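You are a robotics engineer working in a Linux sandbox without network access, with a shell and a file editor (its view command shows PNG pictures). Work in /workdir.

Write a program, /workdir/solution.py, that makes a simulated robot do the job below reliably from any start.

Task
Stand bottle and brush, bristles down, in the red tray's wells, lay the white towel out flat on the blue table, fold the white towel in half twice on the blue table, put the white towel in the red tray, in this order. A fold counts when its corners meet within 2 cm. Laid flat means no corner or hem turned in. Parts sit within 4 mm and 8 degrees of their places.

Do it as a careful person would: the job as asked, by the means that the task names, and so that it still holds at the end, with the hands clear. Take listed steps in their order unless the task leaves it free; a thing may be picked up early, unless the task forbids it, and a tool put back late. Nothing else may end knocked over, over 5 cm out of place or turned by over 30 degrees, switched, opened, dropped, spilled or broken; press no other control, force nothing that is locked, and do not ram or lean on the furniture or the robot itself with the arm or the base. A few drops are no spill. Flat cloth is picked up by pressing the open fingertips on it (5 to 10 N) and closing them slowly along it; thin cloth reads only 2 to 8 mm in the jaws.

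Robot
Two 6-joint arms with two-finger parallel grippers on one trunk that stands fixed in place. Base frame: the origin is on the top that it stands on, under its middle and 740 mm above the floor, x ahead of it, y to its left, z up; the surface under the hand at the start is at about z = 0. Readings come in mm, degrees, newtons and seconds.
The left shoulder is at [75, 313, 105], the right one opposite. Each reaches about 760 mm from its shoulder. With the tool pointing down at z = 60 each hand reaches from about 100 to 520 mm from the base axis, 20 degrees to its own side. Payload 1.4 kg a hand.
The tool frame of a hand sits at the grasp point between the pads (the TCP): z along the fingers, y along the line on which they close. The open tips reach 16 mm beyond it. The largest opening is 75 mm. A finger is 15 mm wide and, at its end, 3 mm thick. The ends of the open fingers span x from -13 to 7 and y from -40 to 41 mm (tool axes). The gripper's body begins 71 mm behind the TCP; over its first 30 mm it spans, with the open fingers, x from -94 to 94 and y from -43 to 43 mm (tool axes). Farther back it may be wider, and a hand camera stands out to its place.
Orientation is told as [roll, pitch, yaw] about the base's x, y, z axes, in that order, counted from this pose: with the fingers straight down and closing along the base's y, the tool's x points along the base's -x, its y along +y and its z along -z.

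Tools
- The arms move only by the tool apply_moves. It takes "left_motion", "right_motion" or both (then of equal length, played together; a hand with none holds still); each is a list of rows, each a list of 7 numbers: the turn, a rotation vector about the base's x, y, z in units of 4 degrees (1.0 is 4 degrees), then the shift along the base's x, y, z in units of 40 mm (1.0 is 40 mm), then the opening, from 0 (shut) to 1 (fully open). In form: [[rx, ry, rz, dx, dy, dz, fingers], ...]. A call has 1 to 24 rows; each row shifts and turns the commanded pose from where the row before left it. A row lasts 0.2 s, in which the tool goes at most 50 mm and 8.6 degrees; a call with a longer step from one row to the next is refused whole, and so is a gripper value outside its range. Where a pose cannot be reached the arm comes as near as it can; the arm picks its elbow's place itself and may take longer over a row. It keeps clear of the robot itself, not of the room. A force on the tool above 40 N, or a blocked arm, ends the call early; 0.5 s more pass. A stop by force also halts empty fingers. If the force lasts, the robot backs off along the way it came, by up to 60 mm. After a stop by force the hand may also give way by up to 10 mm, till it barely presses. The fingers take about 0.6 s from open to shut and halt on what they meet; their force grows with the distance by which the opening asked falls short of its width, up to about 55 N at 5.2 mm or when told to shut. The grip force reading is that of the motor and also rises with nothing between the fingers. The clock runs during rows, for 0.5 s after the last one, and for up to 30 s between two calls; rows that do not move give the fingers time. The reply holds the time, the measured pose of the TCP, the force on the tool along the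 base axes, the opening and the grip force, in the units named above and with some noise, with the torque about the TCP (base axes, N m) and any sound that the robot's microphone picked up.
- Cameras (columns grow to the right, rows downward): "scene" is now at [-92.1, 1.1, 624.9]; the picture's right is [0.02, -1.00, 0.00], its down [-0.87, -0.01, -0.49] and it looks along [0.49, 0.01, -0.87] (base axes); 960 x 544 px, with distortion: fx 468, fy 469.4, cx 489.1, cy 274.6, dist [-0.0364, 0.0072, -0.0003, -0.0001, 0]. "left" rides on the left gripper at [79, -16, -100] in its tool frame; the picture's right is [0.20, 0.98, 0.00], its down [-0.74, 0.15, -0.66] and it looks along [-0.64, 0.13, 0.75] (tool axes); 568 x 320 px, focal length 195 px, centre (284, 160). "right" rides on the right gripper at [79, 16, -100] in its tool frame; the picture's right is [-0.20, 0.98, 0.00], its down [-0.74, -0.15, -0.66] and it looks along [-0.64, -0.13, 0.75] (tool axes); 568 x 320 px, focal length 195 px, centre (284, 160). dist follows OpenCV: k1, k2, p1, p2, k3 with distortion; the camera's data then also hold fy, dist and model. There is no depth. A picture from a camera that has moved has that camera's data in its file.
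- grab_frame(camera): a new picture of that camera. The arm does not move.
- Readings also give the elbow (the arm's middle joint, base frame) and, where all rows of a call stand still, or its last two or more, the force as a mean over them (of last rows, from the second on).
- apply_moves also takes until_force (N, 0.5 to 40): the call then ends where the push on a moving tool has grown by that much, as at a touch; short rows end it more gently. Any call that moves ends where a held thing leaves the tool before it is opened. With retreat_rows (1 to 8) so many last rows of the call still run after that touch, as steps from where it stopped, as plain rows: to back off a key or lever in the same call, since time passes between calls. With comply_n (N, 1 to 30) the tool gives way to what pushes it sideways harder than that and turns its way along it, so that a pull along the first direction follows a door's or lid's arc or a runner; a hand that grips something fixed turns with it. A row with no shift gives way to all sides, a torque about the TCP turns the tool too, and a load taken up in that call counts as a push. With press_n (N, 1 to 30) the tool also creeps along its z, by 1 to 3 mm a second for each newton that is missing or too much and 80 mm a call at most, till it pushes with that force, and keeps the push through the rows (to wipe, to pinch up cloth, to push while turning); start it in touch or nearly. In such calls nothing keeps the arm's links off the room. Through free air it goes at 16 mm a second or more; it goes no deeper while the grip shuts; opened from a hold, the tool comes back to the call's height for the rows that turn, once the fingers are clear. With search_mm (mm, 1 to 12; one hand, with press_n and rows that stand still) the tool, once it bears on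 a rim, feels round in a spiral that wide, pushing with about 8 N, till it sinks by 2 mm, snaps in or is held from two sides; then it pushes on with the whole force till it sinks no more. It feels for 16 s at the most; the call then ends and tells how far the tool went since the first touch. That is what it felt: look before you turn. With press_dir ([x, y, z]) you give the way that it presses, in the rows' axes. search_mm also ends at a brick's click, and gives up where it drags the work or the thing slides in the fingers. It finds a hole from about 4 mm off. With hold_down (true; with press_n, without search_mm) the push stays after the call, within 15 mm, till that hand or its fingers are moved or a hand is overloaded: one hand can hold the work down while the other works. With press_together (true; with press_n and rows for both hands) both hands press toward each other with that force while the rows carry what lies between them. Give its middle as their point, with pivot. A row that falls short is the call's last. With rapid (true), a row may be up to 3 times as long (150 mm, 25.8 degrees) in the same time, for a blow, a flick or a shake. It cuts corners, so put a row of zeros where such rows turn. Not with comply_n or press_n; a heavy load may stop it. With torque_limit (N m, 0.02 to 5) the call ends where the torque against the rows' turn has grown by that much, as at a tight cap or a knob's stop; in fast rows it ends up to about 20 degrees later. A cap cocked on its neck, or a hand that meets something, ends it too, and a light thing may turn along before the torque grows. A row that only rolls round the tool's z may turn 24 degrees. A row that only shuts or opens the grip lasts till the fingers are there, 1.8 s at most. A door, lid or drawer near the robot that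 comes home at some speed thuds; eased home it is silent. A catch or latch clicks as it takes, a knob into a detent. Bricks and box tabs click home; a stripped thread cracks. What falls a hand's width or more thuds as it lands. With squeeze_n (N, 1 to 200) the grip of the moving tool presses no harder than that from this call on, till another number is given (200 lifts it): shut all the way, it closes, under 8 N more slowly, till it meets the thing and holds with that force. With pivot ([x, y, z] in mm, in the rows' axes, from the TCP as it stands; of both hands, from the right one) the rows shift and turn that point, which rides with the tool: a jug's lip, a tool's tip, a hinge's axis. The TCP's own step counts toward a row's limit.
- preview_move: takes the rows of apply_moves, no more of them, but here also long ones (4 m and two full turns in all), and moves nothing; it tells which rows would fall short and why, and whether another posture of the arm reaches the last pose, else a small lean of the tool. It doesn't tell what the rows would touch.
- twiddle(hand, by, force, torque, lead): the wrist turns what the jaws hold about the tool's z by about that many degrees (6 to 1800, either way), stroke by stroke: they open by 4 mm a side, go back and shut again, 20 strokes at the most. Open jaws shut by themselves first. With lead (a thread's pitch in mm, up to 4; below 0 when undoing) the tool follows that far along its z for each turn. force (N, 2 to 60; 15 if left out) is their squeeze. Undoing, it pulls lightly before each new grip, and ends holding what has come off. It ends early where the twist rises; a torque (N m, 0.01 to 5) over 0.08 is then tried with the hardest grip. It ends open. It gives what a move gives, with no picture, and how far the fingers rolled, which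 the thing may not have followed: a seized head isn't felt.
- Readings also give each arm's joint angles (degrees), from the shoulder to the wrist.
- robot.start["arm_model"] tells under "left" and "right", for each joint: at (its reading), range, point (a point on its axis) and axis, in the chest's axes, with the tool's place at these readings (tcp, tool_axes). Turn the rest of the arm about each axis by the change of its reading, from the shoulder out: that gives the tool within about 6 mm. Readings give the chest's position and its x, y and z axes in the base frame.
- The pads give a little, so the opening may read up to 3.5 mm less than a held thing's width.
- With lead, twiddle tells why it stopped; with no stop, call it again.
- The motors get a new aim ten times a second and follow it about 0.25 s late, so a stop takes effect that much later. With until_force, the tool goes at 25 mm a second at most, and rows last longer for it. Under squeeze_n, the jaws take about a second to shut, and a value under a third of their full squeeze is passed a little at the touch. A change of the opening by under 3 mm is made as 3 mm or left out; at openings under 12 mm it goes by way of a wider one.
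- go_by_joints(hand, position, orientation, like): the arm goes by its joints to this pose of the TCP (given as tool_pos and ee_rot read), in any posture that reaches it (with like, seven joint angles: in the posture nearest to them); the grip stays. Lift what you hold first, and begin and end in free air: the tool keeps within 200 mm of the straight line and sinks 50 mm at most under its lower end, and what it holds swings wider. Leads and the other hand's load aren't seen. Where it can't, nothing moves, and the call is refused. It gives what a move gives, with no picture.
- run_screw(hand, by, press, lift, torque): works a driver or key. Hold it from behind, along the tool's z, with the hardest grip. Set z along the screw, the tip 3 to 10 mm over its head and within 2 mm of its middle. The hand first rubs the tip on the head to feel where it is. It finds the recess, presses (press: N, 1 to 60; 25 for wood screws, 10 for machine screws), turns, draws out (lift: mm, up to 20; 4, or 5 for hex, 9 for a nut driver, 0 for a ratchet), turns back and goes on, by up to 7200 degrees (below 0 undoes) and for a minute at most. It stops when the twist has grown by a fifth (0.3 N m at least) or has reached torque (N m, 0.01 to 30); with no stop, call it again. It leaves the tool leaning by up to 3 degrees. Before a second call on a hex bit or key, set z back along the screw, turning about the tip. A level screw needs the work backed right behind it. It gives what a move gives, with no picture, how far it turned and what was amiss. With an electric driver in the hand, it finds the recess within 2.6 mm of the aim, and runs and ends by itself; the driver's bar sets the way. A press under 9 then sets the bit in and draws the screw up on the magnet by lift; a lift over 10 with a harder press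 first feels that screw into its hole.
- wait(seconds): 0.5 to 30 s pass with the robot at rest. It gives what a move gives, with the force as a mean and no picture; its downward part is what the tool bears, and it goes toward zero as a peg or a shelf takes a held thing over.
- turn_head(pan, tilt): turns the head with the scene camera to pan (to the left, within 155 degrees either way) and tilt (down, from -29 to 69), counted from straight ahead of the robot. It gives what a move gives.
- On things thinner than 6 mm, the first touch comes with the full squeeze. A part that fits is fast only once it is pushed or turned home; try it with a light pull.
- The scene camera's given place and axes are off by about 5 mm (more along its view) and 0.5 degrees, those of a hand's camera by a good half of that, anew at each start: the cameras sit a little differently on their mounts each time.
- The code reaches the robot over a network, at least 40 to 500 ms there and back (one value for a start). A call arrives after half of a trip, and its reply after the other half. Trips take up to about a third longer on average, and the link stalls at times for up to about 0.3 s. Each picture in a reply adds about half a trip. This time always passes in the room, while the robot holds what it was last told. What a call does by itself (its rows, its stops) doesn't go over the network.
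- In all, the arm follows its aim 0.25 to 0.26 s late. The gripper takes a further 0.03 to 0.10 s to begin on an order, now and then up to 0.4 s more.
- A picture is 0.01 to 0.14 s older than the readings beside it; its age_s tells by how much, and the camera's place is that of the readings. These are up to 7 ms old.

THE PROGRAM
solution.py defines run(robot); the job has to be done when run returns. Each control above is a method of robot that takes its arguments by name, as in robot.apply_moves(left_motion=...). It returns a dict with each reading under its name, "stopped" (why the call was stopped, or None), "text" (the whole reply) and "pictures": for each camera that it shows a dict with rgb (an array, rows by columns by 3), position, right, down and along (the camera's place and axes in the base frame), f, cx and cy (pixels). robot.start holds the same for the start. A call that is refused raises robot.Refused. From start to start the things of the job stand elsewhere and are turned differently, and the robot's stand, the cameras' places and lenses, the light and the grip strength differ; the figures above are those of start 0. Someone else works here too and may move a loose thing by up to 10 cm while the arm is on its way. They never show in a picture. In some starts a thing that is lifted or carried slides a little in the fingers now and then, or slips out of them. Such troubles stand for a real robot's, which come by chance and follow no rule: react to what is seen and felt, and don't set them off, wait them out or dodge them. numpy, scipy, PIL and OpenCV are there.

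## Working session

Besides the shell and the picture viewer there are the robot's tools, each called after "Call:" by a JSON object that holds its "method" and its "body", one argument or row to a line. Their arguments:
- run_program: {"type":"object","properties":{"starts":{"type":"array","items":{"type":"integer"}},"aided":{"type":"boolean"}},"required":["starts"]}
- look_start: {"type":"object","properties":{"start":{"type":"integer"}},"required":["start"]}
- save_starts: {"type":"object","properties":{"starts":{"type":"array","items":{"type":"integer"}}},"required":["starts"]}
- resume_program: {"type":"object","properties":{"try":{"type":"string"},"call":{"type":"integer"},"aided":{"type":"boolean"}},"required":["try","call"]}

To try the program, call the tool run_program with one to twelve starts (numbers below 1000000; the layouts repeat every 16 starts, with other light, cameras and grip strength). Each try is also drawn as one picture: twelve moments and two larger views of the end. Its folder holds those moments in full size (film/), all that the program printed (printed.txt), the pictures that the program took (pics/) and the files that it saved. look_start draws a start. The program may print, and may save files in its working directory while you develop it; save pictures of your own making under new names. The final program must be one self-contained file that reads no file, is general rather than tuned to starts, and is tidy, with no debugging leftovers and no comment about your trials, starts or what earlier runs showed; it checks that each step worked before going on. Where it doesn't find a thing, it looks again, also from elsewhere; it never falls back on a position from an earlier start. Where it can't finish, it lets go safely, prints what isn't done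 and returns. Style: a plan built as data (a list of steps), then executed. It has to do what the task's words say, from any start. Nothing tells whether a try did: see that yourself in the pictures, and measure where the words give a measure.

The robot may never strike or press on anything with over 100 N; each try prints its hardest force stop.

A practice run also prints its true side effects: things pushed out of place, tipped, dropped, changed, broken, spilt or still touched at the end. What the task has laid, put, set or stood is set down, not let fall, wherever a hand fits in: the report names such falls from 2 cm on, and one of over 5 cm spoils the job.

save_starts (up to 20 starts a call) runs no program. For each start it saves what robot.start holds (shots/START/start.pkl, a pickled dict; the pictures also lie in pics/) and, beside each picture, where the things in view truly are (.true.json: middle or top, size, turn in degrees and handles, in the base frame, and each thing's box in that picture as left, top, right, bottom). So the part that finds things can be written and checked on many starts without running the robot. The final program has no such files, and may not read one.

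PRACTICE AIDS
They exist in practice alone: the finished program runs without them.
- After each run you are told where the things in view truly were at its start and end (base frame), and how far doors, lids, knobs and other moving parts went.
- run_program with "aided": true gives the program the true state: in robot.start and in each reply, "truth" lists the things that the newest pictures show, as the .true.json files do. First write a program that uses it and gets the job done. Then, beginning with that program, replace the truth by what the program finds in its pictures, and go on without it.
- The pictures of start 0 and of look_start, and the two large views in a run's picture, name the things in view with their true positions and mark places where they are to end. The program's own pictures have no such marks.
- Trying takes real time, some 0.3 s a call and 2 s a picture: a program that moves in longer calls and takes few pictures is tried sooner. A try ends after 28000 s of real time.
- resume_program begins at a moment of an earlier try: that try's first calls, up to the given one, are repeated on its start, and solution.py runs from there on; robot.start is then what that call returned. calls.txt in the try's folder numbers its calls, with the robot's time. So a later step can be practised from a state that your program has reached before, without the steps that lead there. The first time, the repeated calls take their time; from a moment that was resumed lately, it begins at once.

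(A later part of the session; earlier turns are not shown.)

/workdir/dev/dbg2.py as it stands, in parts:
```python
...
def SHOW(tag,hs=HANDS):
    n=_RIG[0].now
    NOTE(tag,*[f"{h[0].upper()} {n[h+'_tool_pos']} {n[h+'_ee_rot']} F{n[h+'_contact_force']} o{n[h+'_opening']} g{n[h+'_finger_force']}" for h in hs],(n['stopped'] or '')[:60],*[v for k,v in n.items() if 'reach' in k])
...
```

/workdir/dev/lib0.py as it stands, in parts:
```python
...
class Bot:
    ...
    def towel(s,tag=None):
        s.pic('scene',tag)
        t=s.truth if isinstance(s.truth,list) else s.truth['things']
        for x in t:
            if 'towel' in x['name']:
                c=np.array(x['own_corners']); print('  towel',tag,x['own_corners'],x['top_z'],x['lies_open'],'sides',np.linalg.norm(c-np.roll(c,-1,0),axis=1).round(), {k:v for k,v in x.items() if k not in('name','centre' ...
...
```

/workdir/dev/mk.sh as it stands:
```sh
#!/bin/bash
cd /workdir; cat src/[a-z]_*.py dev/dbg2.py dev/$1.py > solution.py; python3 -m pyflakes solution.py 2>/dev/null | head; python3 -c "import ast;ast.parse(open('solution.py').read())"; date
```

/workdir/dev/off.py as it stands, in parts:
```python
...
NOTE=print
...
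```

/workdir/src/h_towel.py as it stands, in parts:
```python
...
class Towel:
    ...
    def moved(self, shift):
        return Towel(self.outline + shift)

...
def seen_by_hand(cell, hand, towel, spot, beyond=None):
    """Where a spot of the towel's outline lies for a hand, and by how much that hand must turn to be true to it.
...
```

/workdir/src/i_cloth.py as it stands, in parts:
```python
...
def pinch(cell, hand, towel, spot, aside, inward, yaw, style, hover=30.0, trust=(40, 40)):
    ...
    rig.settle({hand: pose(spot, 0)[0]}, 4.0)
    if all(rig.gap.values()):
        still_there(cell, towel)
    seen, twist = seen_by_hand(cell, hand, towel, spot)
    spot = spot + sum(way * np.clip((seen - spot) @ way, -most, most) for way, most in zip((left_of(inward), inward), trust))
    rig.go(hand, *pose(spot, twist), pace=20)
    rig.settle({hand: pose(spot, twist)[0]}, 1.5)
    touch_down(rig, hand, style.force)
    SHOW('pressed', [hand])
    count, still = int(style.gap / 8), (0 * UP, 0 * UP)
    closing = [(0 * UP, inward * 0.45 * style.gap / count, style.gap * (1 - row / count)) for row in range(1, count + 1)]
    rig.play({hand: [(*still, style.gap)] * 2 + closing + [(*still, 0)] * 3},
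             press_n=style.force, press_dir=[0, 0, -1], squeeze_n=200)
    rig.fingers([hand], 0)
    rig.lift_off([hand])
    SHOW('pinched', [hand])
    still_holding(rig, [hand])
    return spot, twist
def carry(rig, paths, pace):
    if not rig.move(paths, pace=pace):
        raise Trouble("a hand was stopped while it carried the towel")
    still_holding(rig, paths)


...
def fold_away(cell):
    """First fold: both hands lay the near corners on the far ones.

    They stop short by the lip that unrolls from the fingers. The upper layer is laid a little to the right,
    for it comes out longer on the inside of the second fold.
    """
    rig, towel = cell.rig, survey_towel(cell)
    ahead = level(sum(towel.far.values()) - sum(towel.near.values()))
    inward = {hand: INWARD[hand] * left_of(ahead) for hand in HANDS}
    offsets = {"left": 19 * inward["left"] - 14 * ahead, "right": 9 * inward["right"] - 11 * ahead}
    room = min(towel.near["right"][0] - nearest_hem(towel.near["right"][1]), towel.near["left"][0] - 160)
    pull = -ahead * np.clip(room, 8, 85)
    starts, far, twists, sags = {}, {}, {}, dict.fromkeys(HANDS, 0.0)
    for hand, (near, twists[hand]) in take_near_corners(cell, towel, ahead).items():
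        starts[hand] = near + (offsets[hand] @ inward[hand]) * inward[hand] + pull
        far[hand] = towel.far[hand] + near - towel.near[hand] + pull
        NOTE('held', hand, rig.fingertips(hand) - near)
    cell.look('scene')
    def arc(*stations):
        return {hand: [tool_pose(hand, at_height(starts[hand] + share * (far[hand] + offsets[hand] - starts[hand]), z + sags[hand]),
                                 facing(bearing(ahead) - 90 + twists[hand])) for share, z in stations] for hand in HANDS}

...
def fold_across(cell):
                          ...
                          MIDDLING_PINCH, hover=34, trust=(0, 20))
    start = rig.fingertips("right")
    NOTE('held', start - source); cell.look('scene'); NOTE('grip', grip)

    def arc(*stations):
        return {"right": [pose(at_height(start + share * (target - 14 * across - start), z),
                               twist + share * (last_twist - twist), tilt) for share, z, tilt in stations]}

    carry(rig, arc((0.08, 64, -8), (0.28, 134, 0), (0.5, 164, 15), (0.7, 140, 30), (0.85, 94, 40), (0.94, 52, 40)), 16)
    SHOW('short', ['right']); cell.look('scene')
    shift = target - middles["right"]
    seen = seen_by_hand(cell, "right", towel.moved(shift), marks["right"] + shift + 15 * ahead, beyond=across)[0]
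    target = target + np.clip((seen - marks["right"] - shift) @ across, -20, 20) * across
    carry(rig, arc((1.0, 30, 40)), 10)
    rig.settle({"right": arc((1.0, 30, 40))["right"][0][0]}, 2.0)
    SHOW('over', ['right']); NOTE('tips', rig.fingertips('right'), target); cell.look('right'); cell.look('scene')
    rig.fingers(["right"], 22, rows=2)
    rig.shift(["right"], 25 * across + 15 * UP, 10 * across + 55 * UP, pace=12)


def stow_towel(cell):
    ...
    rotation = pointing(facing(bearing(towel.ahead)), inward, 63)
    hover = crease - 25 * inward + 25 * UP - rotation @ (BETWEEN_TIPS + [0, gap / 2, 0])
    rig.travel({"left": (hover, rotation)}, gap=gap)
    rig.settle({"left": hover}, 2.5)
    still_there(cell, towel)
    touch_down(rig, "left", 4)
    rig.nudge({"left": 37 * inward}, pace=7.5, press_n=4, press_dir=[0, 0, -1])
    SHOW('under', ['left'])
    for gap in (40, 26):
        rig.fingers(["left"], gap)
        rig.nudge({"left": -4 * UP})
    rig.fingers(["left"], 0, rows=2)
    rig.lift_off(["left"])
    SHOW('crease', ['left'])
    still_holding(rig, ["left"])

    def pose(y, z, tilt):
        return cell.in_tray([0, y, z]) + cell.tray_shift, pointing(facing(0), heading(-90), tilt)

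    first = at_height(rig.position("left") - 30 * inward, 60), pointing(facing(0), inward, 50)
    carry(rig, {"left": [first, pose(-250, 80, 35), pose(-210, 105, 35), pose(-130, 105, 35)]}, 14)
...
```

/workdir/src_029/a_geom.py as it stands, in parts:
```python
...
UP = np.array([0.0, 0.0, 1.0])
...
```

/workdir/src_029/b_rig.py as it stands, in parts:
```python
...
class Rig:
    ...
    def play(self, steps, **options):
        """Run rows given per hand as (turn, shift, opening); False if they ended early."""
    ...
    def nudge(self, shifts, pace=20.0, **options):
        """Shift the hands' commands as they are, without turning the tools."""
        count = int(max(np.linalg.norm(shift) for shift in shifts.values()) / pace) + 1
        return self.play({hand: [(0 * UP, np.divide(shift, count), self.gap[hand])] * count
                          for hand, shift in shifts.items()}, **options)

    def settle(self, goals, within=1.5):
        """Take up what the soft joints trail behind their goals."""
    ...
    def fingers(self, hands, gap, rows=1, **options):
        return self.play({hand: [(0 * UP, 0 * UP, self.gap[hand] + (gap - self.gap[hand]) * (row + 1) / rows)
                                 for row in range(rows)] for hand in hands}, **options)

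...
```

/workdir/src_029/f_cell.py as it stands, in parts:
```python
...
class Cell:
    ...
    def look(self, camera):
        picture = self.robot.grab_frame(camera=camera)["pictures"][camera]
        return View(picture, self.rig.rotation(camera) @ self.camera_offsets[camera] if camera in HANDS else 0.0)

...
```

```bash
cd /workdir && cat src/a_geom.py src/b_rig.py src/c_view.py src/f_cell.py
```

```text
from collections import namedtuple

import cv2
import numpy as np
from scipy.optimize import least_squares
from scipy.spatial.transform import Rotation

# All lengths are in mm and all angles in degrees, in the robot's base frame.

HANDS = ("left", "right")
UP = np.array([0.0, 0.0, 1.0])
FINGERS_DOWN = np.diag([-1.0, 1.0, -1.0])
FULL_OPENING = 75.0
BETWEEN_TIPS = np.array([-3.0, 0.0, 16.0])
ARM_FOOT = {"left": np.array([60.0, 300.0, 0.0]), "right": np.array([60.0, -300.0, 0.0])}


class Trouble(Exception):
    """A step did not go as it should."""


# ---------------------------------------------------------------- geometry

def at_height(p, z):
    return np.array([p[0], p[1], z], float)


def span(v):
    """Level length of a vector."""
    return float(np.hypot(v[0], v[1]))


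def level(v):
    """Level unit vector along v."""
    return at_height(v, 0) / max(span(v), 1e-9)


def left_of(v):
    return np.array([-v[1], v[0], 0.0])


def bearing(v):
    return float(np.degrees(np.arctan2(v[1], v[0])))


def heading(angle):
    return np.array([np.cos(np.radians(angle)), np.sin(np.radians(angle)), 0.0])


def wrapped(angle, period=360.0):
    return (angle + period / 2) % period - period / 2


def turn(vector):
    return Rotation.from_rotvec(vector, degrees=True).as_matrix()


def turn_between(start, end):
    return Rotation.from_matrix(end @ start.T).as_rotvec(degrees=True)


def facing(yaw):
    """Fingers straight down, the hand's camera looking along the bearing yaw."""
    return turn(UP * yaw) @ FINGERS_DOWN


def yaw_of(rotation):
    return bearing(rotation[:, 1]) - 90


def pointing(rotation, direction, angle):
    """The same tool, leaned so that its fingers point toward a level direction."""
    return turn(-left_of(level(direction)) * angle) @ rotation


def aligning(start, end):
    """The smallest rotation that takes one unit vector to another."""
    axis = np.cross(start, end)
    return turn(axis / max(np.linalg.norm(axis), 1e-9) * np.degrees(np.arccos(np.clip(start @ end, -1, 1))))


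def joint_angles(hand, position, rotation):
    """The six joint angles for a tool pose, or None where the arm is too short."""
    upper, fore = 264.0, 252.3
    tool_x, tool_z = rotation[:, 0], rotation[:, 2]
    knuckle = position - 44.7 * tool_x - 166.0 * tool_z - ARM_FOOT[hand]
    out = level(knuckle)
    pitch = np.arctan2(tool_z @ out, tool_z[2]) % (2 * np.pi)
    wrist = span(knuckle) - 20.0 - 74.1 * np.sin(pitch), knuckle[2] - 105.0 - 74.1 * np.cos(pitch)
    stretch = np.hypot(*wrist)
    if not 60.0 < stretch < 498.0:
        return None
    shoulder = np.arctan2(*wrist) - np.arccos((stretch**2 + upper**2 - fore**2) / (2 * stretch * upper))
    elbow = np.arccos((stretch**2 - upper**2 - fore**2) / (2 * upper * fore)) + np.radians(13.77)
    hinge = np.sin(pitch) * UP - np.cos(pitch) * out
    roll = np.arctan2(np.cross(hinge, tool_x) @ tool_z, -hinge @ tool_x)
    swing = np.arccos(np.clip(-tool_z @ left_of(out), -1, 1))
    return np.degrees([-np.arctan2(out[1], out[0]), shoulder, elbow, pitch - shoulder - elbow, swing, roll])


def reaches(hand, position, rotation):
    angles = joint_angles(hand, position, rotation)
    return angles is not None and bool(np.all(angles > [-140, -80, 5, -82, 10, -114])
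                                       and np.all(angles < [165, 110, 168, 82, 170, 114]))


def leaned(hand, position, rotation, direction=None):
    """The rotation with the least lean (away from the arm's foot, unless told) that reaches, or None."""
    direction = position - ARM_FOOT[hand] if direction is None else direction
    options = (pointing(rotation, direction, angle) for angle in range(80))
    return next((option for option in options if reaches(hand, position, option)), None)


def within_reach(hand, position, rotation):
    """A rotation near the wanted one with which the hand gets to a position."""
    outward = position - ARM_FOOT[hand]
    easing = turn_between(rotation, pointing(facing(bearing(outward)), outward, 25))
    for share in np.linspace(0, 1, 11):
        found = leaned(hand, position, turn(share * easing) @ rotation)
        if found is not None:
            return found
    raise Trouble(f"the {hand} hand cannot reach {np.round(position)}")



# ---------------------------------------------------------------- the robot

class Rig:
    """The robot, moved from where its readings say that it is."""

    def __init__(self, robot):
        self.robot = robot
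        self.now = robot.start
        self.gap = {hand: self.opening(hand) if self.opening(hand) > 12 else 0.0 for hand in HANDS}

    def position(self, hand):
        return np.array(self.now[hand + "_tool_pos"], float)

    def rotation(self, hand):
        return Rotation.from_euler("xyz", self.now[hand + "_ee_rot"], degrees=True).as_matrix() @ FINGERS_DOWN

    def opening(self, hand):
        return float(self.now[hand + "_opening"])

    def cut_short(self):
        return bool(self.now["stopped"]) or any("out of reach" in key for key in self.now)

    def play(self, steps, **options):
        """Run rows given per hand as (turn, shift, opening); False if they ended early."""
        rows = {hand + "_motion": [[*map(float, np.r_[np.divide(spin, 4), np.divide(shift, 40)]),
                                    float(np.clip(gap / FULL_OPENING, 0, 1))] for spin, shift, gap in own]
                for hand, own in steps.items()}
        for hand, own in steps.items():
            self.gap[hand] = own[-1][2]
        for first in range(0, len(next(iter(rows.values()))), 24):
            self.now = self.robot.apply_moves(**{key: own[first:first + 24] for key, own in rows.items()}, **options)
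            if self.cut_short():
                return False
        return True

    def move(self, paths, pace=35.0, gap=None, **options):
        """Take one or both hands through lists of (position, rotation), leaning where the reach needs it."""
        last = {hand: (self.position(hand), self.rotation(hand)) for hand in paths}
        sent = dict(last)
        steps = {hand: [] for hand in paths}
        for goals in zip(*paths.values()):
            legs = {hand: (np.asarray(p, float) - last[hand][0], turn_between(last[hand][1], r))
                    for hand, (p, r) in zip(paths, goals)}
            count = max(int(np.ceil(max(np.linalg.norm(shift) / pace, np.linalg.norm(spin) / 7.0, 1e-6)))
                        for shift, spin in legs.values())
            for _ in range(count):
                rows = {}
                for hand, (shift, spin) in legs.items():
                    p, r = last[hand] = last[hand][0] + shift / count, turn(spin / count) @ last[hand][1]
                    r = within_reach(hand, p, r)
                    rows[hand] = turn_between(sent[hand][1], r), p - sent[hand][0]
                    sent[hand] = p, r
                parts = max(int(np.linalg.norm(spin) / 8.2) + 1 for spin, _ in rows.values())
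                for hand, (spin, shift) in rows.items():
                    steps[hand] += [(spin / parts, shift / parts, self.gap[hand] if gap is None else gap)] * parts
        return self.play(steps, **options)

    def go(self, hand, position, rotation=None, **options):
        return self.move({hand: [(position, self.rotation(hand) if rotation is None else rotation)]}, **options)

    def shift(self, hands, *steps, **options):
        """Take the hands through the same steps one after the other."""
        return self.move({hand: [(self.position(hand) + way, self.rotation(hand)) for way in np.cumsum(steps, 0)]
                          for hand in hands}, **options)

    def travel(self, goals, height=185.0, gap=None):
        """Rise, swing round the arms' feet clear of all that stands, and come down at (position, rotation)."""
        paths = {}
        for hand, (position, rotation) in goals.items():
            ends = [(self.position(hand), self.rotation(hand)), (np.asarray(position, float), rotation)]
            polar = np.array([[span(p - ARM_FOOT[hand]), bearing(p - ARM_FOOT[hand]),
                               wrapped(yaw_of(r) - bearing(p - ARM_FOOT[hand])), max(p[2], height)] for p, r in ends])
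            paths[hand] = [(at_height(ends[0][0], polar[0, 3]), ends[0][1])]
            for share in np.arange(1, 6) / 5:
                radius, angle, roll, z = polar[0] + share * (polar[1] - polar[0])
                tilt = sum(weight * turn_between(facing(yaw_of(r)), r) @ facing(yaw_of(r))
                           for weight, (_, r) in zip((1 - share, share), ends))
                paths[hand].append((ARM_FOOT[hand] + radius * heading(angle) + z * UP, facing(angle + roll) @ turn(tilt)))
            paths[hand].append(ends[1])
        if not self.move(paths, pace=45, gap=gap):
            raise Trouble("an arm was stopped on its way")

    def nudge(self, shifts, pace=20.0, **options):
        """Shift the hands' commands as they are, without turning the tools."""
        count = int(max(np.linalg.norm(shift) for shift in shifts.values()) / pace) + 1
        return self.play({hand: [(0 * UP, np.divide(shift, count), self.gap[hand])] * count
                          for hand, shift in shifts.items()}, **options)

    def settle(self, goals, within=1.5):
        """Take up what the soft joints trail behind their goals."""
        for _ in range(4):
            misses = {hand: goal - self.position(hand) for hand, goal in goals.items()}
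            misses = {hand: miss for hand, miss in misses.items() if np.linalg.norm(miss) > within}
            if not misses:
                break
            self.nudge(misses)

    def fingertips(self, hand):
        return self.position(hand) + self.rotation(hand) @ BETWEEN_TIPS

    def fingers(self, hands, gap, rows=1, **options):
        return self.play({hand: [(0 * UP, 0 * UP, self.gap[hand] + (gap - self.gap[hand]) * (row + 1) / rows)
                                 for row in range(rows)] for hand in hands}, **options)

    def press(self, hands, force, rows=7):
        self.play({hand: [(0 * UP, 0 * UP, self.gap[hand])] * rows for hand in hands},
                  press_n=force, press_dir=[0, 0, -1])

    def lift_off(self, hands, rise=6.0):
        """Rise out of a press until the tools really move."""
        goals = {hand: self.position(hand)[2] + rise for hand in hands}
        for _ in range(6):
            low = {hand: UP * (goal - self.position(hand)[2] + 6) for hand, goal in goals.items()
                   if self.position(hand)[2] < goal - 1}
            if not low:
                break
            self.nudge(low)


    def withdraw(self, hands):
        """Open the fingers where they are and rise."""
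        self.fingers(hands, 50, rows=2, squeeze_n=200)
        self.shift(hands, 70 * UP, pace=20)
# ---------------------------------------------------------------- pictures

class View:
    """A picture with its camera's place, its colours taken relative to the blue table's."""

    def __init__(self, picture, shift=0.0):
        self.rgb = cv2.GaussianBlur(np.asarray(picture["rgb"], np.float32), (0, 0), 0.6)
        self.origin = np.array(picture["position"], float) + shift
        self.axes = np.array([picture["right"], picture["down"], picture["along"]], float)
        self.focal = np.array([picture["f"], picture.get("fy", picture["f"])], float)
        self.centre = np.array([picture["cx"], picture["cy"]], float) - 0.5
        self.distortion = np.array(picture.get("dist", np.zeros(5)), float)

        logs = np.log(self.rgb + 4)
        smooth = cv2.blur(logs, (7, 7)).reshape(-1, 3)
        smooth = smooth[(smooth[:, 1] > 3.6) & (smooth[:, 2] - smooth[:, 1] > -0.1)]
        blueness = smooth[:, 2] - smooth[:, 0]
        table = smooth[blueness > max(np.percentile(blueness, 95) - 0.15, 0.1)] if len(smooth) else smooth
        logs -= np.median(table, 0) if len(table) > 500 else np.float32([4.62, 4.79, 4.92])
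        self.red, self.light, self.blue = logs[..., 0] - logs[..., 1], logs[..., 1], logs[..., 2] - logs[..., 1]
        self.colour = np.dstack([self.red, self.blue, 0.4 * self.light])

    def mask(self, kind):
        red, blue, light = self.red, self.blue, self.light
        if kind == "table":
            found = (abs(red - blue) < 0.2) & (abs(red + blue) < 0.25) & (light > -0.9)
        elif kind == "white":
            found = (red - blue > 0.18) & (red - blue < 0.62) & (red > 0) & (red < 0.33) & (light > -0.35)
        elif kind == "red":
            found = (red > 0.6) & (red + blue > 0.25)
        elif kind == "green":
            found = (red < -0.15) & (blue < -0.3)
        else:
            found = (red > 0.25) & (blue < -0.35) & (red + blue < 0.25)
        return found.astype(np.float32)

    def project(self, points):
        local = (np.asarray(points, float) - self.origin) @ self.axes.T
        depth = np.maximum(local[..., 2], 1.0)
        x, y = local[..., 0] / depth, local[..., 1] / depth
        k1, k2, p1, p2, k3 = self.distortion
        r2 = np.minimum(x * x + y * y, 3.0)
        gain = 1 + r2 * (k1 + r2 * (k2 + r2 * k3))
        bent = [x * gain + 2 * p1 * x * y + p2 * (r2 + 2 * x * x), y * gain + 2 * p2 * x * y + p1 * (r2 + 2 * y * y)]
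        return np.stack(bent, -1) * self.focal + self.centre

    def on_plane(self, pixels, z):
        flat = (np.asarray(pixels, float) - self.centre) / self.focal
        straight = cv2.undistortPoints(flat.reshape(-1, 1, 2), np.eye(3), self.distortion).reshape(flat.shape)
        rays = straight @ self.axes[:2] + self.axes[2]
        return self.origin + rays * (z - self.origin[2]) / np.minimum(rays[..., 2:], -1e-3)

    def shows(self, pixels, margin):
        return np.all((pixels > margin) & (pixels < np.array(self.rgb.shape[1::-1]) - margin), -1)


def sample(image, pixels):
    """Interpolated values of an image at a two-dimensional array of pixels; zero outside it."""
    pixels = np.clip(pixels, -1e4, 1e4).astype(np.float32)
    return cv2.remap(image, pixels[..., 0], pixels[..., 1], cv2.INTER_LINEAR)


def grid(low, high, step, z):
    """Points of a level grid, x along the rows and y along the columns."""
    x, y = np.meshgrid(np.arange(low[0], high[0], step), np.arange(low[1], high[1], step))
    return np.dstack([x, y, np.full(x.shape, float(z))])


# ---------------------------------------------------------------- the workplace

class Cell:
    """The robot with its cameras, and what it has last seen of the table and the tray."""

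    def __init__(self, robot):
        self.robot, self.rig = robot, Rig(robot)
        self.camera_offsets = {hand: camera_offset(View(robot.start["pictures"][hand]), self.rig.position(hand),
                                                   self.rig.rotation(hand), self.rig.opening(hand)) for hand in HANDS}
        self.table = self.tray = None
        self.head = None
        self.smoothed = False
        self.tray_shift = np.zeros(3)

    def look(self, camera):
        picture = self.robot.grab_frame(camera=camera)["pictures"][camera]
        return View(picture, self.rig.rotation(camera) @ self.camera_offsets[camera] if camera in HANDS else 0.0)

    def park(self, hands=HANDS):
        """Swing the arms out to the sides, where they hide nothing."""
        goals = {hand: (ARM_FOOT[hand] + radius * heading(angle) + 190 * UP, facing(angle))
                 for hand, radius, angle in (("left", 350, 92), ("right", 460, -94)) if hand in hands}
        goals = {hand: goal for hand, goal in goals.items() if span(goal[0] - self.rig.position(hand)) > 30}
        if goals:
            self.rig.travel(goals)

    def survey(self, finder, name, park=True):
        """What finder makes of the scene camera's picture; the head turns elsewhere while it finds nothing."""
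        if park:
            self.park()
        for head in ((0, 55), (25, 45), (-25, 45), (0, 66)):
            if head != self.head:
                self.robot.turn_head(pan=head[0], tilt=head[1])
                self.head = head
            view = self.look("scene")
            if self.table is None:
                self.table = find_table(view)
            self.tray = find_tray(view) or self.tray
            found = finder(view) if self.table is not None and self.tray else None
            if found is not None:
                return found
        raise Trouble(f"the {name} is not to be seen")

    def in_tray(self, point):
        return self.tray[0] + self.tray[1] @ point
```

```bash
cd /workdir && cat src/g_parts.py dev/dbg2.py; cat dev/f1.py dev/f2.py dev/sum.py dev/seq.py
```

```text
# ---------------------------------------------------------------- bottle and brush

# Balls (x, y, z, radius) that cover the left hand with its camera, in the tool's axes.
HAND_BALLS = np.array([[x, side * y, z, radius] for side in (1, -1) for x, y, z, radius in (
    (-3, 40, 6, 11), (-8, 44, -18, 15), (-32, 44, -24, 14), (-10, 50, -52, 19), (-45, 50, -52, 19),
    (-78, 50, -58, 17), (-20, 22, -94, 24), (-70, 22, -94, 24))] + [[90, -16, -110, 26], [45, -8, -128, 22]])
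SHOULDER_BALLS = np.array([[60, 300, 60, 45], [70, 300, 115, 55]])


def part_balls(part, foot):
    return np.array([[*(foot + UP * z), radius] for z, radius in ((18, 23), (45, 21), (70, 20), (part.height - 12, 13))])


def clearance(poses, obstacles, held=None):
    """The least gap between the left hand (and a part that it holds upright) and the obstacles along a path."""
    least = 100.0
    for (start, rotation), (end, last_rotation) in zip(poses, poses[1:]):
        for share in np.linspace(0, 1, 12):
            position = start + share * (end - start)
            turned = turn(share * turn_between(rotation, last_rotation)) @ rotation
            if not reaches("left", position, pointing(turned, position - ARM_FOOT["left"], 8)) \
                    and not reaches("left", position, turned):
                return -100.0
            balls = np.c_[HAND_BALLS[:, :3] @ turned.T + position, HAND_BALLS[:, 3]]
            if held:
                balls = np.vstack([balls, part_balls(held, position - UP * held.grip_height)])
            gaps = np.linalg.norm(balls[:, None, :3] - obstacles[:, :3], axis=2) - balls[:, 3:] - obstacles[:, 3]
            least = min(least, gaps.min(initial=least))
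    return least


def carrying_path(cell, part, start, rotation, part_yaw, obstacles):
    """The clearest way from a grip to just over the part's well, and its clearance."""
    goal = cell.in_tray(part.well) + UP * (part.grip_height + 38)
    yaw = yaw_of(rotation)
    if len(part.yaws) > 1:
        fitting = wrapped(bearing(cell.tray[1][:, 0]) - part_yaw, 180)
        spins = [fitting, fitting - 180 * np.sign(fitting)]
    else:
        spins = [bearing(goal - ARM_FOOT["left"]) + side - yaw for side in (0, 35, -35, 55, -55)]
    best = -np.inf, None, None
    for spin in spins:
        end = turn(UP * spin) @ rotation
        for rise, back, aside in ((48, 0, 0), (48, 80, 0), (48, 80, 70), (48, 80, -70), (145, 80, 0)):
            lifted = start + UP * rise
            via = lifted - back * heading(yaw) + aside * heading(yaw + 90)
            over = at_height(goal, lifted[2])
            path = [(start, rotation), (start + UP * 48, rotation), (via, rotation),
                    ((via + over) / 2, turn(UP * spin / 2) @ rotation), (over, end), (goal, end)]
            gap = clearance(path + [(goal - UP * 38, end)], obstacles, part)
            merit = min(gap, 18) - (rise + back + abs(aside)) / 60 - abs(spin) / 90
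            if merit > best[0]:
                best = merit, path[1:], gap
    return best[1:]


def choose_grip(cell, part, foot, part_yaw, obstacles):
    """A hand rotation that reaches the part and its well and keeps clear of the other part."""
    point = foot + UP * part.grip_height
    radial = bearing(point - ARM_FOOT["left"])
    best = -np.inf, None
    for aside in (0, 25, -25, 50, -50):
        upright = facing(radial + aside)
        least = next((lean for lean in range(10, 60, 3)
                      if reaches("left", point + UP * 25, pointing(upright, heading(radial + aside), lean))), None)
        for lean in (max(least, 20), least) if least else ():
            rotation = pointing(upright, heading(radial + aside), lean)
            gap = min(clearance([(point - 85 * rotation[:, 2], rotation), (point, rotation)], obstacles),
                      carrying_path(cell, part, point, rotation, part_yaw, obstacles)[1])
            if min(gap, 15) > best[0]:
                best = min(gap, 15), rotation
            if gap >= 15:
                return rotation
    if best[0] < 0:
        raise Trouble(f"no hand fits to the {part.name}")
    return best[1]


def refit_part(view, part, foot, rotation):
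    """The part near where it was thought to be; it may have slid or swung a little."""
    pivot = foot + rotation[:, 2] * part.grip_height
    across = view.axes[0]
    starts = [(0 * UP, 0 * UP), (0 * UP, -9 * rotation[:, 2]), (9 * across, 0 * UP), (-9 * across, 0 * UP)]
    fits = [fit_shape(view, part.shape, pivot + shift + turn(spin) @ (foot - pivot), turn(spin) @ rotation,
                      pivot + shift, [3, 3, 5, 3, 3, 3], (6, 4, 3, 2, 1.5, 1.5)) for spin, shift in starts]
    best = max(fits, key=lambda fit: fit[2])
    best = fits[0] if fits[0][2] > best[2] - 0.06 else best
    if best[2] < 0.35:
        raise Trouble(f"the {part.name} is not where it should be")
    return best[:2]


def refit_tray(cell, view):
    """The tray as the left hand's camera sees it."""
    position, rotation = cell.tray
    fits = [fit_shape(view, TRAY, position + shift, rotation, cell.rig.position("left"), [4, 4, 4, 8, 8, 5],
                      (14, 10, 8, 6, 4, 3, 2, 1.5, 1.5)) for shift in [0 * UP, *ring(14, 0, count=5)]]
    position, rotation, confirmed = max(fits, key=lambda fit: fit[2])
    if confirmed < 0.3:
        raise Trouble("the tray is not where it was")
    return position, rotation


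def settle_quarter_turn(part, sightings):
    """The last sighting's rotation, or that turned by a quarter where all the pictures together fit it better."""
    options = [turn(UP * yaw) for yaw in ((0, 90) if len(part.yaws) > 1 else (0,))]
    scores = [sum(fit_shape(view, part.shape, foot, rotation @ option, foot + rotation[:, 2] * part.grip_height,
                            [2, 2, 8, 3, 3, 3], (4, 3, 2, 1.5, 1.5))[2] for view, foot, rotation in sightings)
              for option in options]
    NOTE('quarter', np.round(scores, 2).tolist())
    return sightings[-1][2] @ options[int(np.argmax(scores))]


def grasp_part(cell, part, foot, rotation, obstacles):
    """Take the standing part; gives its foot and rotation in the tool's axes."""
    rig = cell.rig
    for _ in range(3):
        grip = choose_grip(cell, part, foot, bearing(rotation[:, 0]), obstacles)
        rig.travel({"left": (foot + UP * part.grip_height - 85 * grip[:, 2], grip)}, gap=FULL_OPENING)
        view = cell.look("left")
        seen = find_part(view, part, cell.table, 3.0)
        if seen is None:
            raise Trouble(f"the {part.name} is no longer there")
        moved, (foot, rotation) = span(seen[0] - foot), seen[:2]
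        if moved < 30:
            break
    sightings = [(view, foot, rotation)]
    for _ in range(5):
        axis, point = rotation[:, 2], foot + rotation[:, 2] * part.grip_height
        closing = rig.rotation("left")[:, 1]
        miss = rig.rotation("left").T @ (point - rig.position("left"))
        if np.all(abs(miss) < [3.5, 1.5, 4]) and abs(closing @ axis) < 0.05:
            break
        square = np.cross(np.cross(axis, closing), axis)
        rig.go("left", point, aligning(closing, square / np.linalg.norm(square)) @ rig.rotation("left"), pace=20)
        rig.settle({"left": point}, 1.0)
        view = cell.look("left")
        foot, rotation = refit_part(view, part, foot, rotation)
        sightings.append((view, foot, rotation))
    rig.fingers(["left"], part.grip_width + 12)
    rig.fingers(["left"], 0, rows=4, squeeze_n=35)
    rig.fingers(["left"], 0, rows=3)
    if abs(rig.opening("left") - part.grip_width) > 3:
        raise Trouble(f"the {part.name} does not sit straight in the fingers")
    foot, rotation = refit_part(cell.look("left"), part, foot, settle_quarter_turn(part, sightings))
    return rig.rotation("left").T @ (foot - rig.position("left")), rig.rotation("left").T @ rotation


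def seat_part(cell, part, held):
    """Lower the held part into its well, guided by the hand's camera."""
    rig, on_rim = cell.rig, False
    for attempt in range(12):
        if rig.opening("left") < 8:
            raise Trouble(f"the {part.name} slipped from the fingers")
        view, hand, tool = cell.look("left"), rig.position("left"), rig.rotation("left")
        origin, tray = refit_tray(cell, view)
        foot, rotation = refit_part(view, part, hand + tool @ held[0], tool @ held[1])
        height = (foot - origin) @ tray[:, 2]
        if on_rim and abs(height - part.rim) < 6:
            ray = foot - view.origin
            foot = foot + ray * (part.rim - height) / (ray @ tray[:, 2])
        held = tool.T @ (foot - hand), tool.T @ rotation

        to_base = cell.tray[1] @ tray.T
        tilt = turn_between(np.eye(3), aligning(to_base @ rotation[:, 2], UP))
        twist = -wrapped(bearing(tray.T @ rotation[:, 0]), 180) if len(part.yaws) > 1 else 0.0
        spin = tilt * (np.linalg.norm(tilt) > 6) + UP * twist * (abs(twist) > 3)
        miss = to_base @ (origin + tray @ at_height(part.well, part.rim + 4) - foot)
        NOTE('seat', part.name, attempt, on_rim, round(height, 1), miss, tilt, round(twist, 1))
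        if on_rim:
            rig.lift_off(["left"], 4)
        lever = to_base @ (hand - foot)
        goal = hand + miss + turn(spin) @ lever - lever
        if spin.any():
            rig.go("left", goal, turn(spin) @ tool, pace=15)
        rig.settle({"left": goal}, 0.8)
        on_rim = not spin.any() and span(miss) < 3.5
        if on_rim:
            heights = [rig.position("left")[2]]
            while len(heights) < 2 or heights[-2] - heights[-1] > 2 and len(heights) < 6:
                rig.press(["left"], 5, rows=8)
                heights.append(rig.position("left")[2])
            NOTE('sunk', np.array(heights) - heights[0])
            if heights[0] - heights[-1] > part.rim - 9:
                return
    raise Trouble(f"the {part.name} does not go into its well")


def standing_in_well(cell, view, part):
    foot = cell.in_tray(part.well)
    seen, rotation, confirmed = fit_shape(view, part.shape, foot, cell.tray[1], foot, [2, 2, 2, 3, 3, 2], (3, 2, 1.5, 1.5))
    NOTE('in well', part.name, seen - foot, round(confirmed, 2))
    return confirmed > 0.4 and np.linalg.norm(seen - foot) < 8 and rotation[2, 2] > 0.99


def stand_part(cell, name):
    rig, part = cell.rig, PARTS[name]

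    def locate(view):
        found = {other.name: find_part(view, other, cell.table, 0.3) for other in PARTS.values()}
        return (found, view) if found[name] else None

    found, view = cell.survey(locate, name)
    obstacles = np.vstack([SHOULDER_BALLS] + [
        part_balls(other, found[other.name][0] if found[other.name] else cell.in_tray(other.well))
        for other in PARTS.values() if other is not part])
    held = grasp_part(cell, part, *found[name][:2], obstacles)
    part_yaw = bearing(rig.rotation("left") @ held[1][:, 0])
    path, _ = carrying_path(cell, part, rig.position("left"), rig.rotation("left"), part_yaw, obstacles)
    if not rig.move({"left": path}, pace=30):
        raise Trouble(f"the {name} was stopped on its way")
    seat_part(cell, part, held)
    cell.tray_shift = at_height(rig.position("left") - cell.in_tray(part.well), 0)
    NOTE('tray shift', cell.tray_shift)
    rig.fingers(["left"], part.grip_width + 22, rows=2, squeeze_n=200)
    rig.go("left", rig.position("left") - 85 * rig.rotation("left")[:, 2], pace=20)


def part_stands(cell, name):
    return cell.survey(lambda view: standing_in_well(cell, view, PARTS[name]), "tray")



# ---- development hooks
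import pickle as _pk, builtins as _bi
np.set_printoptions(suppress=True, precision=1, linewidth=200)
_LOG=[]; _F=[None]; _RIG=[None]
def NOTE(*a):
    if _F[0] is None: _F[0]=open('notes.txt','w')
    _bi.print(f"{_RIG[0].now['clock']:6.1f}",*a,file=_F[0],flush=True)
def SHOW(tag,hs=HANDS):
    n=_RIG[0].now
    NOTE(tag,*[f"{h[0].upper()} {n[h+'_tool_pos']} {n[h+'_ee_rot']} F{n[h+'_contact_force']} o{n[h+'_opening']} g{n[h+'_finger_force']}" for h in hs],(n['stopped'] or '')[:60],*[v for k,v in n.items() if 'reach' in k])
def _look(self,camera):
    r=self.robot.grab_frame(camera=camera); p=r['pictures'][camera]
    t=r.get('truth'); t=t if isinstance(t,list) or t is None else t['things']
    tag=f'{len(_LOG):03d}'
    cv2.imwrite(f'{tag}_{camera}.png',p['rgb'][:,:,::-1])
    q={k:v for k,v in p.items() if k!='rgb'}
    if camera in HANDS: q['position']=np.array(q['position'])+self.rig.rotation(camera) @ self.camera_offsets[camera]
    _LOG.append((tag,camera,q,{k:v for k,v in self.rig.now.items() if k not in('pictures','text')},t))
    _pk.dump(_LOG,open('log.pkl','wb'))
    self.truth=t; o=''
    for x in t or []:
        if 'towel' in x['name'] and _WATCH[0]=='towel': o+=f" {np.array(x['own_corners']).astype(int).tolist()} top {x['top_z']} open {x['lies_open']}"
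        elif _WATCH[0] in x['name']: o+=f" {x['centre']} yaw {x.get('yaw')} tilt {x.get('tilt')}"
    NOTE('look',tag,camera,o)
    return View(dict(q,rgb=p['rgb']))
_WATCH=['bottle']
Cell.look=_look
_init=Rig.__init__
def _init2(self,robot): _init(self,robot); _RIG[0]=self
Rig.__init__=_init2
_play=Rig.play
def _play2(self,steps,**k):
    ok=_play(self,steps,**k)
    if not ok: SHOW('CUT',list(steps))
    return ok
Rig.play=_play2
import sys,re,glob,ast,numpy as np
exec(open('/workdir/dev/f2.py').read().split('for run in')[0])
for run in sys.argv[1:]:
  for d in sorted(glob.glob(f'/workdir/runs/{run}_start*'),key=lambda d:int(d.split('start')[1])):
    for n,ls in load(d):
        if n=='fold_away' and any(' over ' in l for l in ls):
            L=[c[0] for c in looks(ls)]; a,p,u,o,e=L[0],L[-4],L[-3],L[-2],L[-1]
            k=[i for i,l in enumerate(ls) if 'pulled' in l][0]; k2=[i for i,l in enumerate(ls) if ' over ' in l][0]
            S=[cs(l)[0] for l in ls[k+2:k2] if ' look ' in l and ' left' in l]
            if not S: continue
            out=d.split('/')[-1][3:].replace('_start','').rjust(2)
            for h,b,t in (('L',2,3),('R',1,0)):
                out+=f" {h}: bot pinch {I((p-a)[b,:2])} arc {I((S[0]-u)[b,:2])} last {I((o-S[0])[b,:2])} top "+' '.join(I(s[t]-s[b]) for s in S)+f" over {I(o[t]-o[b])} => {I((e[t]-e[b])[:2])} |"
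            print(out); break
import sys,re,glob,ast,numpy as np
exec(open('/workdir/dev/sum.py').read().split('run=sys.argv')[0])
def vecs(l): return [np.array([float(x) for x in re.split(r'[ ,]+',m.strip())]) for m in re.findall(r'\[([^][]*)\]',l)]
for run in sys.argv[1:]:
  for d in sorted(glob.glob(f'/workdir/runs/{run}_start*'),key=lambda d:int(d.split('start')[1])):
    for n,ls in load(d):
        if n=='fold_across' and any(' over ' in l for l in ls):
            L=[c[0] for c in looks(ls)]; g=[l.split()[-1] for l in ls if ' grip ' in l]
            a,p,o,e=L[0],L[-3],L[-2],L[-1]
            hs=[vecs(l)[1] for l in ls if 'hand sees' in l]; tw=[l.split()[-2] for l in ls if 'hand sees' in l]
            print(d.split('/')[-1],g,opens(ls,'pinched'),opens(ls,'over'),'eL',I((a[3]-a[2])[:2]),'pinch c2',I(p[2]-a[2]),'c3',I(p[3]-a[3]),'c1',I((p[1]-a[1])[:2]),'| over c1',I((o[1]-a[1])[:2]),'c2',I(o[2]-o[1]),'c3',I(o[3]-o[1]),'| end c1',I((e[1]-o[1])[:2]),'c2',I(e[2]-e[1]),'c3',I(e[3]-e[1]),'tw',*tw)
            break
import sys,re,glob,ast,numpy as np
np.set_printoptions(suppress=True,precision=0,linewidth=200)
def I(v): return ','.join(str(int(round(x))) for x in np.ravel(v))
def load(d):
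    steps=[]; 
    for l in open(d+'/notes.txt'):
        if 'STEP' in l: steps.append([l.split('STEP')[1].strip(),[]])
        elif steps: steps[-1][1].append(l)
    return steps
def cs(l):
    m=re.search(r'(\[\[.*\]\]) top (\S+) open (\S+)',l)
    return (np.array(ast.literal_eval(m.group(1)),float),float(m.group(2)),float(m.group(3))) if m else None
def looks(ls): return [cs(l) for l in ls if ' scene' in l and cs(l)]
def spread(c): return max(np.hypot(*(a-b)[:2]) for a in c for b in c)
def opens(ls,tag): return [x for l in ls if tag in l for x in re.findall(r' o(\d\S*)',l)]
run=sys.argv[1]; want=sys.argv[2] if len(sys.argv)>2 else 'flat,f1,f2'
for d in sorted(glob.glob(f'/workdir/runs/{run}_start*'),key=lambda d:int(d.split('start')[1])):
    st=load(d); o=[d.split('start')[1].rjust(3)]
    for k,(n,ls) in enumerate(st):
        if n in('<lambda>','end') or not looks(ls): continue
        c,top,op=looks(ls)[-1]
        if 'flat' in want and n=='flatten_towel':
            ar=[l.split()[-2:] for l in ls if ' flat ' in l]
            o.append(f"{'lay' if any('laid' in l for l in ls) else 'smo' if any('slid' in l for l in ls) else '???'} {'/'.join(opens(ls,'laid'))} open{op} {ar[0][0][0] if ar else ''} top{top:.0f} nr{I(c[0,:2])} nl{I(c[3,:2])}|")
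        if 'f1' in want and n=='fold_away' and any(' over ' in l for l in ls):
            L=looks(ls); ov=L[-2][0]; lean=re.findall(r'\[[^]]*\]',[l for l in ls if ' over' in l][0])[1]
            o.append(f"F1 o{'/'.join(opens(ls,'over'))} over L{I(ov[3]-ov[2])} R{I(ov[0]-ov[1])} => L({I(c[3]-c[2])}) R({I(c[0]-c[1])}) bot L{I((c-ov)[2,:2])} R{I((c-ov)[1,:2])} lean {I(ast.literal_eval(lean)[:2])}|")
        if 'f2' in want and n=='draw_strip': o.append(f"D L({I((c[3]-c[2])[:2])}) R({I((c[0]-c[1])[:2])}) c2 {I(c[2,:2])} c1 {I(c[1,:2])}|")
        if 'f2' in want and n in('fold_across','stow_towel'):
            o.append(''.join('g'+l.split()[-1]+' ' for l in ls if ' grip ' in l)+f"{'F2' if 'fold' in n else 'ST'} o{'/'.join(opens(ls,'pinched')+opens(ls,'crease'))} c0({I((c[0]-c[1])[:2])}) c2({I((c[2]-c[1])[:2])}) c3({I((c[3]-c[1])[:2])}) S{spread(c):.0f}"+(f" c1 {I(c[1])}" if 'stow' in n else '')+'|')
    pr=open(d+'/printed.txt').read().strip().replace('\n','; ')
    print(' '.join(o),pr[:300] if 'f2' in want else '')
# seq.py run start step [which looks]: contact sheet of the looks in a step
exec(open('dev/off.py').read())
exec(open('/workdir/dev/f2.py').read().split('for run in')[0])
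def sheet(run,s,step,pick,k=-1):
    d=f'/workdir/runs/{run}_start{s}'; LG=logged(d)
    ls=[l for n,l in load(d) if n==step][k]; tags=[l.split()[2]+'_'+l.split()[3] for l in ls if ' look ' in l]; ims=[]
    for cam,i in pick:
        tag=[t for t in tags if cam in t][i]; p,n,t=LG[tag]
        if cam=='scene':
            v=View(p); y0=find_table(v)[0,1]
            g=grid([130,y0-30],[590,y0+510],1.25,6).transpose(1,0,2)[::-1,::-1]
            im=np.dstack([sample(v.rgb[...,j],v.project(g)) for j in range(3)])
        else: im=cv2.resize(p['rgb'][30:276,140:428],(432,368))
        im=np.ascontiguousarray(im); cv2.putText(im,f'{s} {tag}',(5,20),0,.6,(255,255,0),2); ims.append(im)
    return ims
if __name__=='__main__' and len(sys.argv)>1:
    ims=[]
    for spec in sys.argv[3:]:
        s,step,picks=spec.split(':')[:3]; k=int(spec.split(':')[3]) if spec.count(':')>2 else -1
        ims+=sheet(sys.argv[1],s,step,[({'s':'scene','l':'left','r':'right'}[q[0]],int(q[1:])) for q in picks.split(',')],k)
    save(ims,int(sys.argv[2]))
```

```bash
cd /workdir && cp -r src src_030 && python3 - <<'E'
import re
p='src/i_cloth.py'; s=open(p).read()
def rep(a,b):
    global s
    assert s.count(a)==1,(s.count(a),a)
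    s=s.replace(a,b)
rep('''    SHOW('pressed', [hand])
''','''    SHOW('pressed', [hand]); cell.look(hand); NOTE('pspot', spot, inward)
''')
rep('19 * inward["left"] - 14 * ahead','24 * inward["left"] - 14 * ahead')
rep('''(target - 14 * across - start)''','''(target + 2.5 * ahead - 2 * across - start)''')
rep('''(0.7, 140, 30), (0.85, 94, 40), (0.94, 52, 40)), 16)''','''(0.68, 136, 30), (0.82, 82, 40), (0.9, 44, 40)), 16)''')
rep('''    seen = seen_by_hand(cell, "right", towel.moved(shift), marks["right"] + shift + 15 * ahead, beyond=across)[0]
    target = target + np.clip((seen - marks["right"] - shift) @ across, -20, 20) * across
    carry(rig, arc((1.0, 30, 40)), 10)
    rig.settle({"right": arc((1.0, 30, 40))["right"][0][0]}, 2.0)
''','''    with suppress(Trouble):
        seen = seen_by_hand(cell, "right", towel.moved(shift), marks["right"] + shift + 15 * ahead, beyond=across)[0]
        target = target + np.clip((seen - marks["right"] - shift) @ across, -20, 20) * across
    carry(rig, arc((1.0, 28, 40)), 10)
    rig.settle({"right": arc((1.0, 28, 40))["right"][0][0]}, 2.0)
''')
rep('''    for gap in (40, 26):
        rig.fingers(["left"], gap)
        rig.nudge({"left": -4 * UP})
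    rig.fingers(["left"], 0, rows=2)
''','''    rig.play({"left": [(0 * UP, -1.15 * UP * (opening > 24), opening) for opening in (*range(gap - 4, 20, -4), 14, 7, 0, 0)]})
''')
open(p,'w').write(s)
p='src/a_geom.py'; s=open(p).read()
rep('from collections import namedtuple\n','from collections import namedtuple\nfrom contextlib import suppress\n')
open(p,'w').write(s)
E
bash dev/mk.sh p4; cat dev/off.py dev/f2pic.py
```

```text
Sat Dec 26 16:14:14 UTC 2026
import sys,pickle,json,glob,os
NOTE=print
for f in sorted(os.path.basename(x)[:-3] for x in glob.glob('/workdir/src/[a-y]_*.py')):
    if os.path.exists(f'/workdir/src/{f}.py'): exec(open(f'/workdir/src/{f}.py').read())
np.set_printoptions(suppress=True, precision=1, linewidth=200)
def logged(run):
    d=glob.glob(f'/workdir/runs/{run:03d}_*')[0] if isinstance(run,int) else run
    out={}
    for tag,c,p,n,t in pickle.load(open(d+'/log.pkl','rb')):
        p=dict(p); p['rgb']=cv2.imread(f'{d}/{tag}_{c}.png')[:,:,::-1].copy(); out[f'{tag}_{c}']=(p,n,t)
    return out
def shot(s):
    d=pickle.load(open(f'/workdir/shots/{s}/start.pkl','rb'))
    return d,json.load(open(f'/workdir/shots/{s}/pics/000_scene.true.json'))['things']
def save(ims,cols,path='/tmp/a.png'):
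    ims=[np.clip(i if i.ndim==3 else np.dstack([i]*3),0,255).astype(np.uint8) for i in ims]
    H=max(i.shape[0] for i in ims); W=max(i.shape[1] for i in ims)
    S=np.zeros((H*((len(ims)+cols-1)//cols),W*cols,3),np.uint8)
    for k,i in enumerate(ims): S[k//cols*H:k//cols*H+i.shape[0],k%cols*W:k%cols*W+i.shape[1]]=i
    cv2.imwrite(path,S[:,:,::-1])
def overlay(view,items,box=None,k=2):
    im=cv2.resize(view.rgb,None,fx=k,fy=k,interpolation=cv2.INTER_CUBIC).copy()
    for shape,p,R in items:
        for q in (view.project(shape.edges(view,p,R)[0])+.5)*k-.5:
            if abs(q).max()<1e4: im[int(np.clip(round(q[1]),0,im.shape[0]-1)),int(np.clip(round(q[0]),0,im.shape[1]-1))]=(255,255,0)
    return im if box is None else im[box[1]*k:box[3]*k,box[0]*k:box[2]*k]
def tru(t,n):
    x=[q for q in t if n in q['name']]
    return x[-1] if x else None
def hand(n,h='left'):
    return np.array(n[h+'_tool_pos'],float),Rotation.from_euler('xyz',n[h+'_ee_rot'],degrees=True).as_matrix()@FINGERS_DOWN
exec(open('dev/off.py').read())
exec(open('/workdir/dev/f2.py').read().split('for run in')[0])
run=sys.argv[1]; ims=[]
for s in sys.argv[3:]:
    d=f'/workdir/runs/{run}_start{s}'; LG=logged(d)
    ls=[l for n,l in load(d) if n=='fold_across' and any(' over ' in q for q in l)][0]
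    tags=[l.split()[2]+'_scene' for l in ls if ' look ' in l and ' scene' in l]
    c=looks(ls)[-1][0]; c1=c[np.argmin(c[:,2])]
    for k in sys.argv[2].split(','):
        v=View(LG[tags[int(k)]][0]); g=grid(c1+[-175,-45,0],c1+[55,235,0],1,8).transpose(1,0,2)[::-1,::-1]
        im=np.dstack([sample(v.rgb[...,j],v.project(g)) for j in range(3)]); m=np.percentile(im,90); im=np.clip((im/m)**2.2*215,0,255)
        im=np.ascontiguousarray(im); cv2.putText(im,s,(5,20),0,.6,(255,255,0),2); ims.append(im)
save(ims,6)
```

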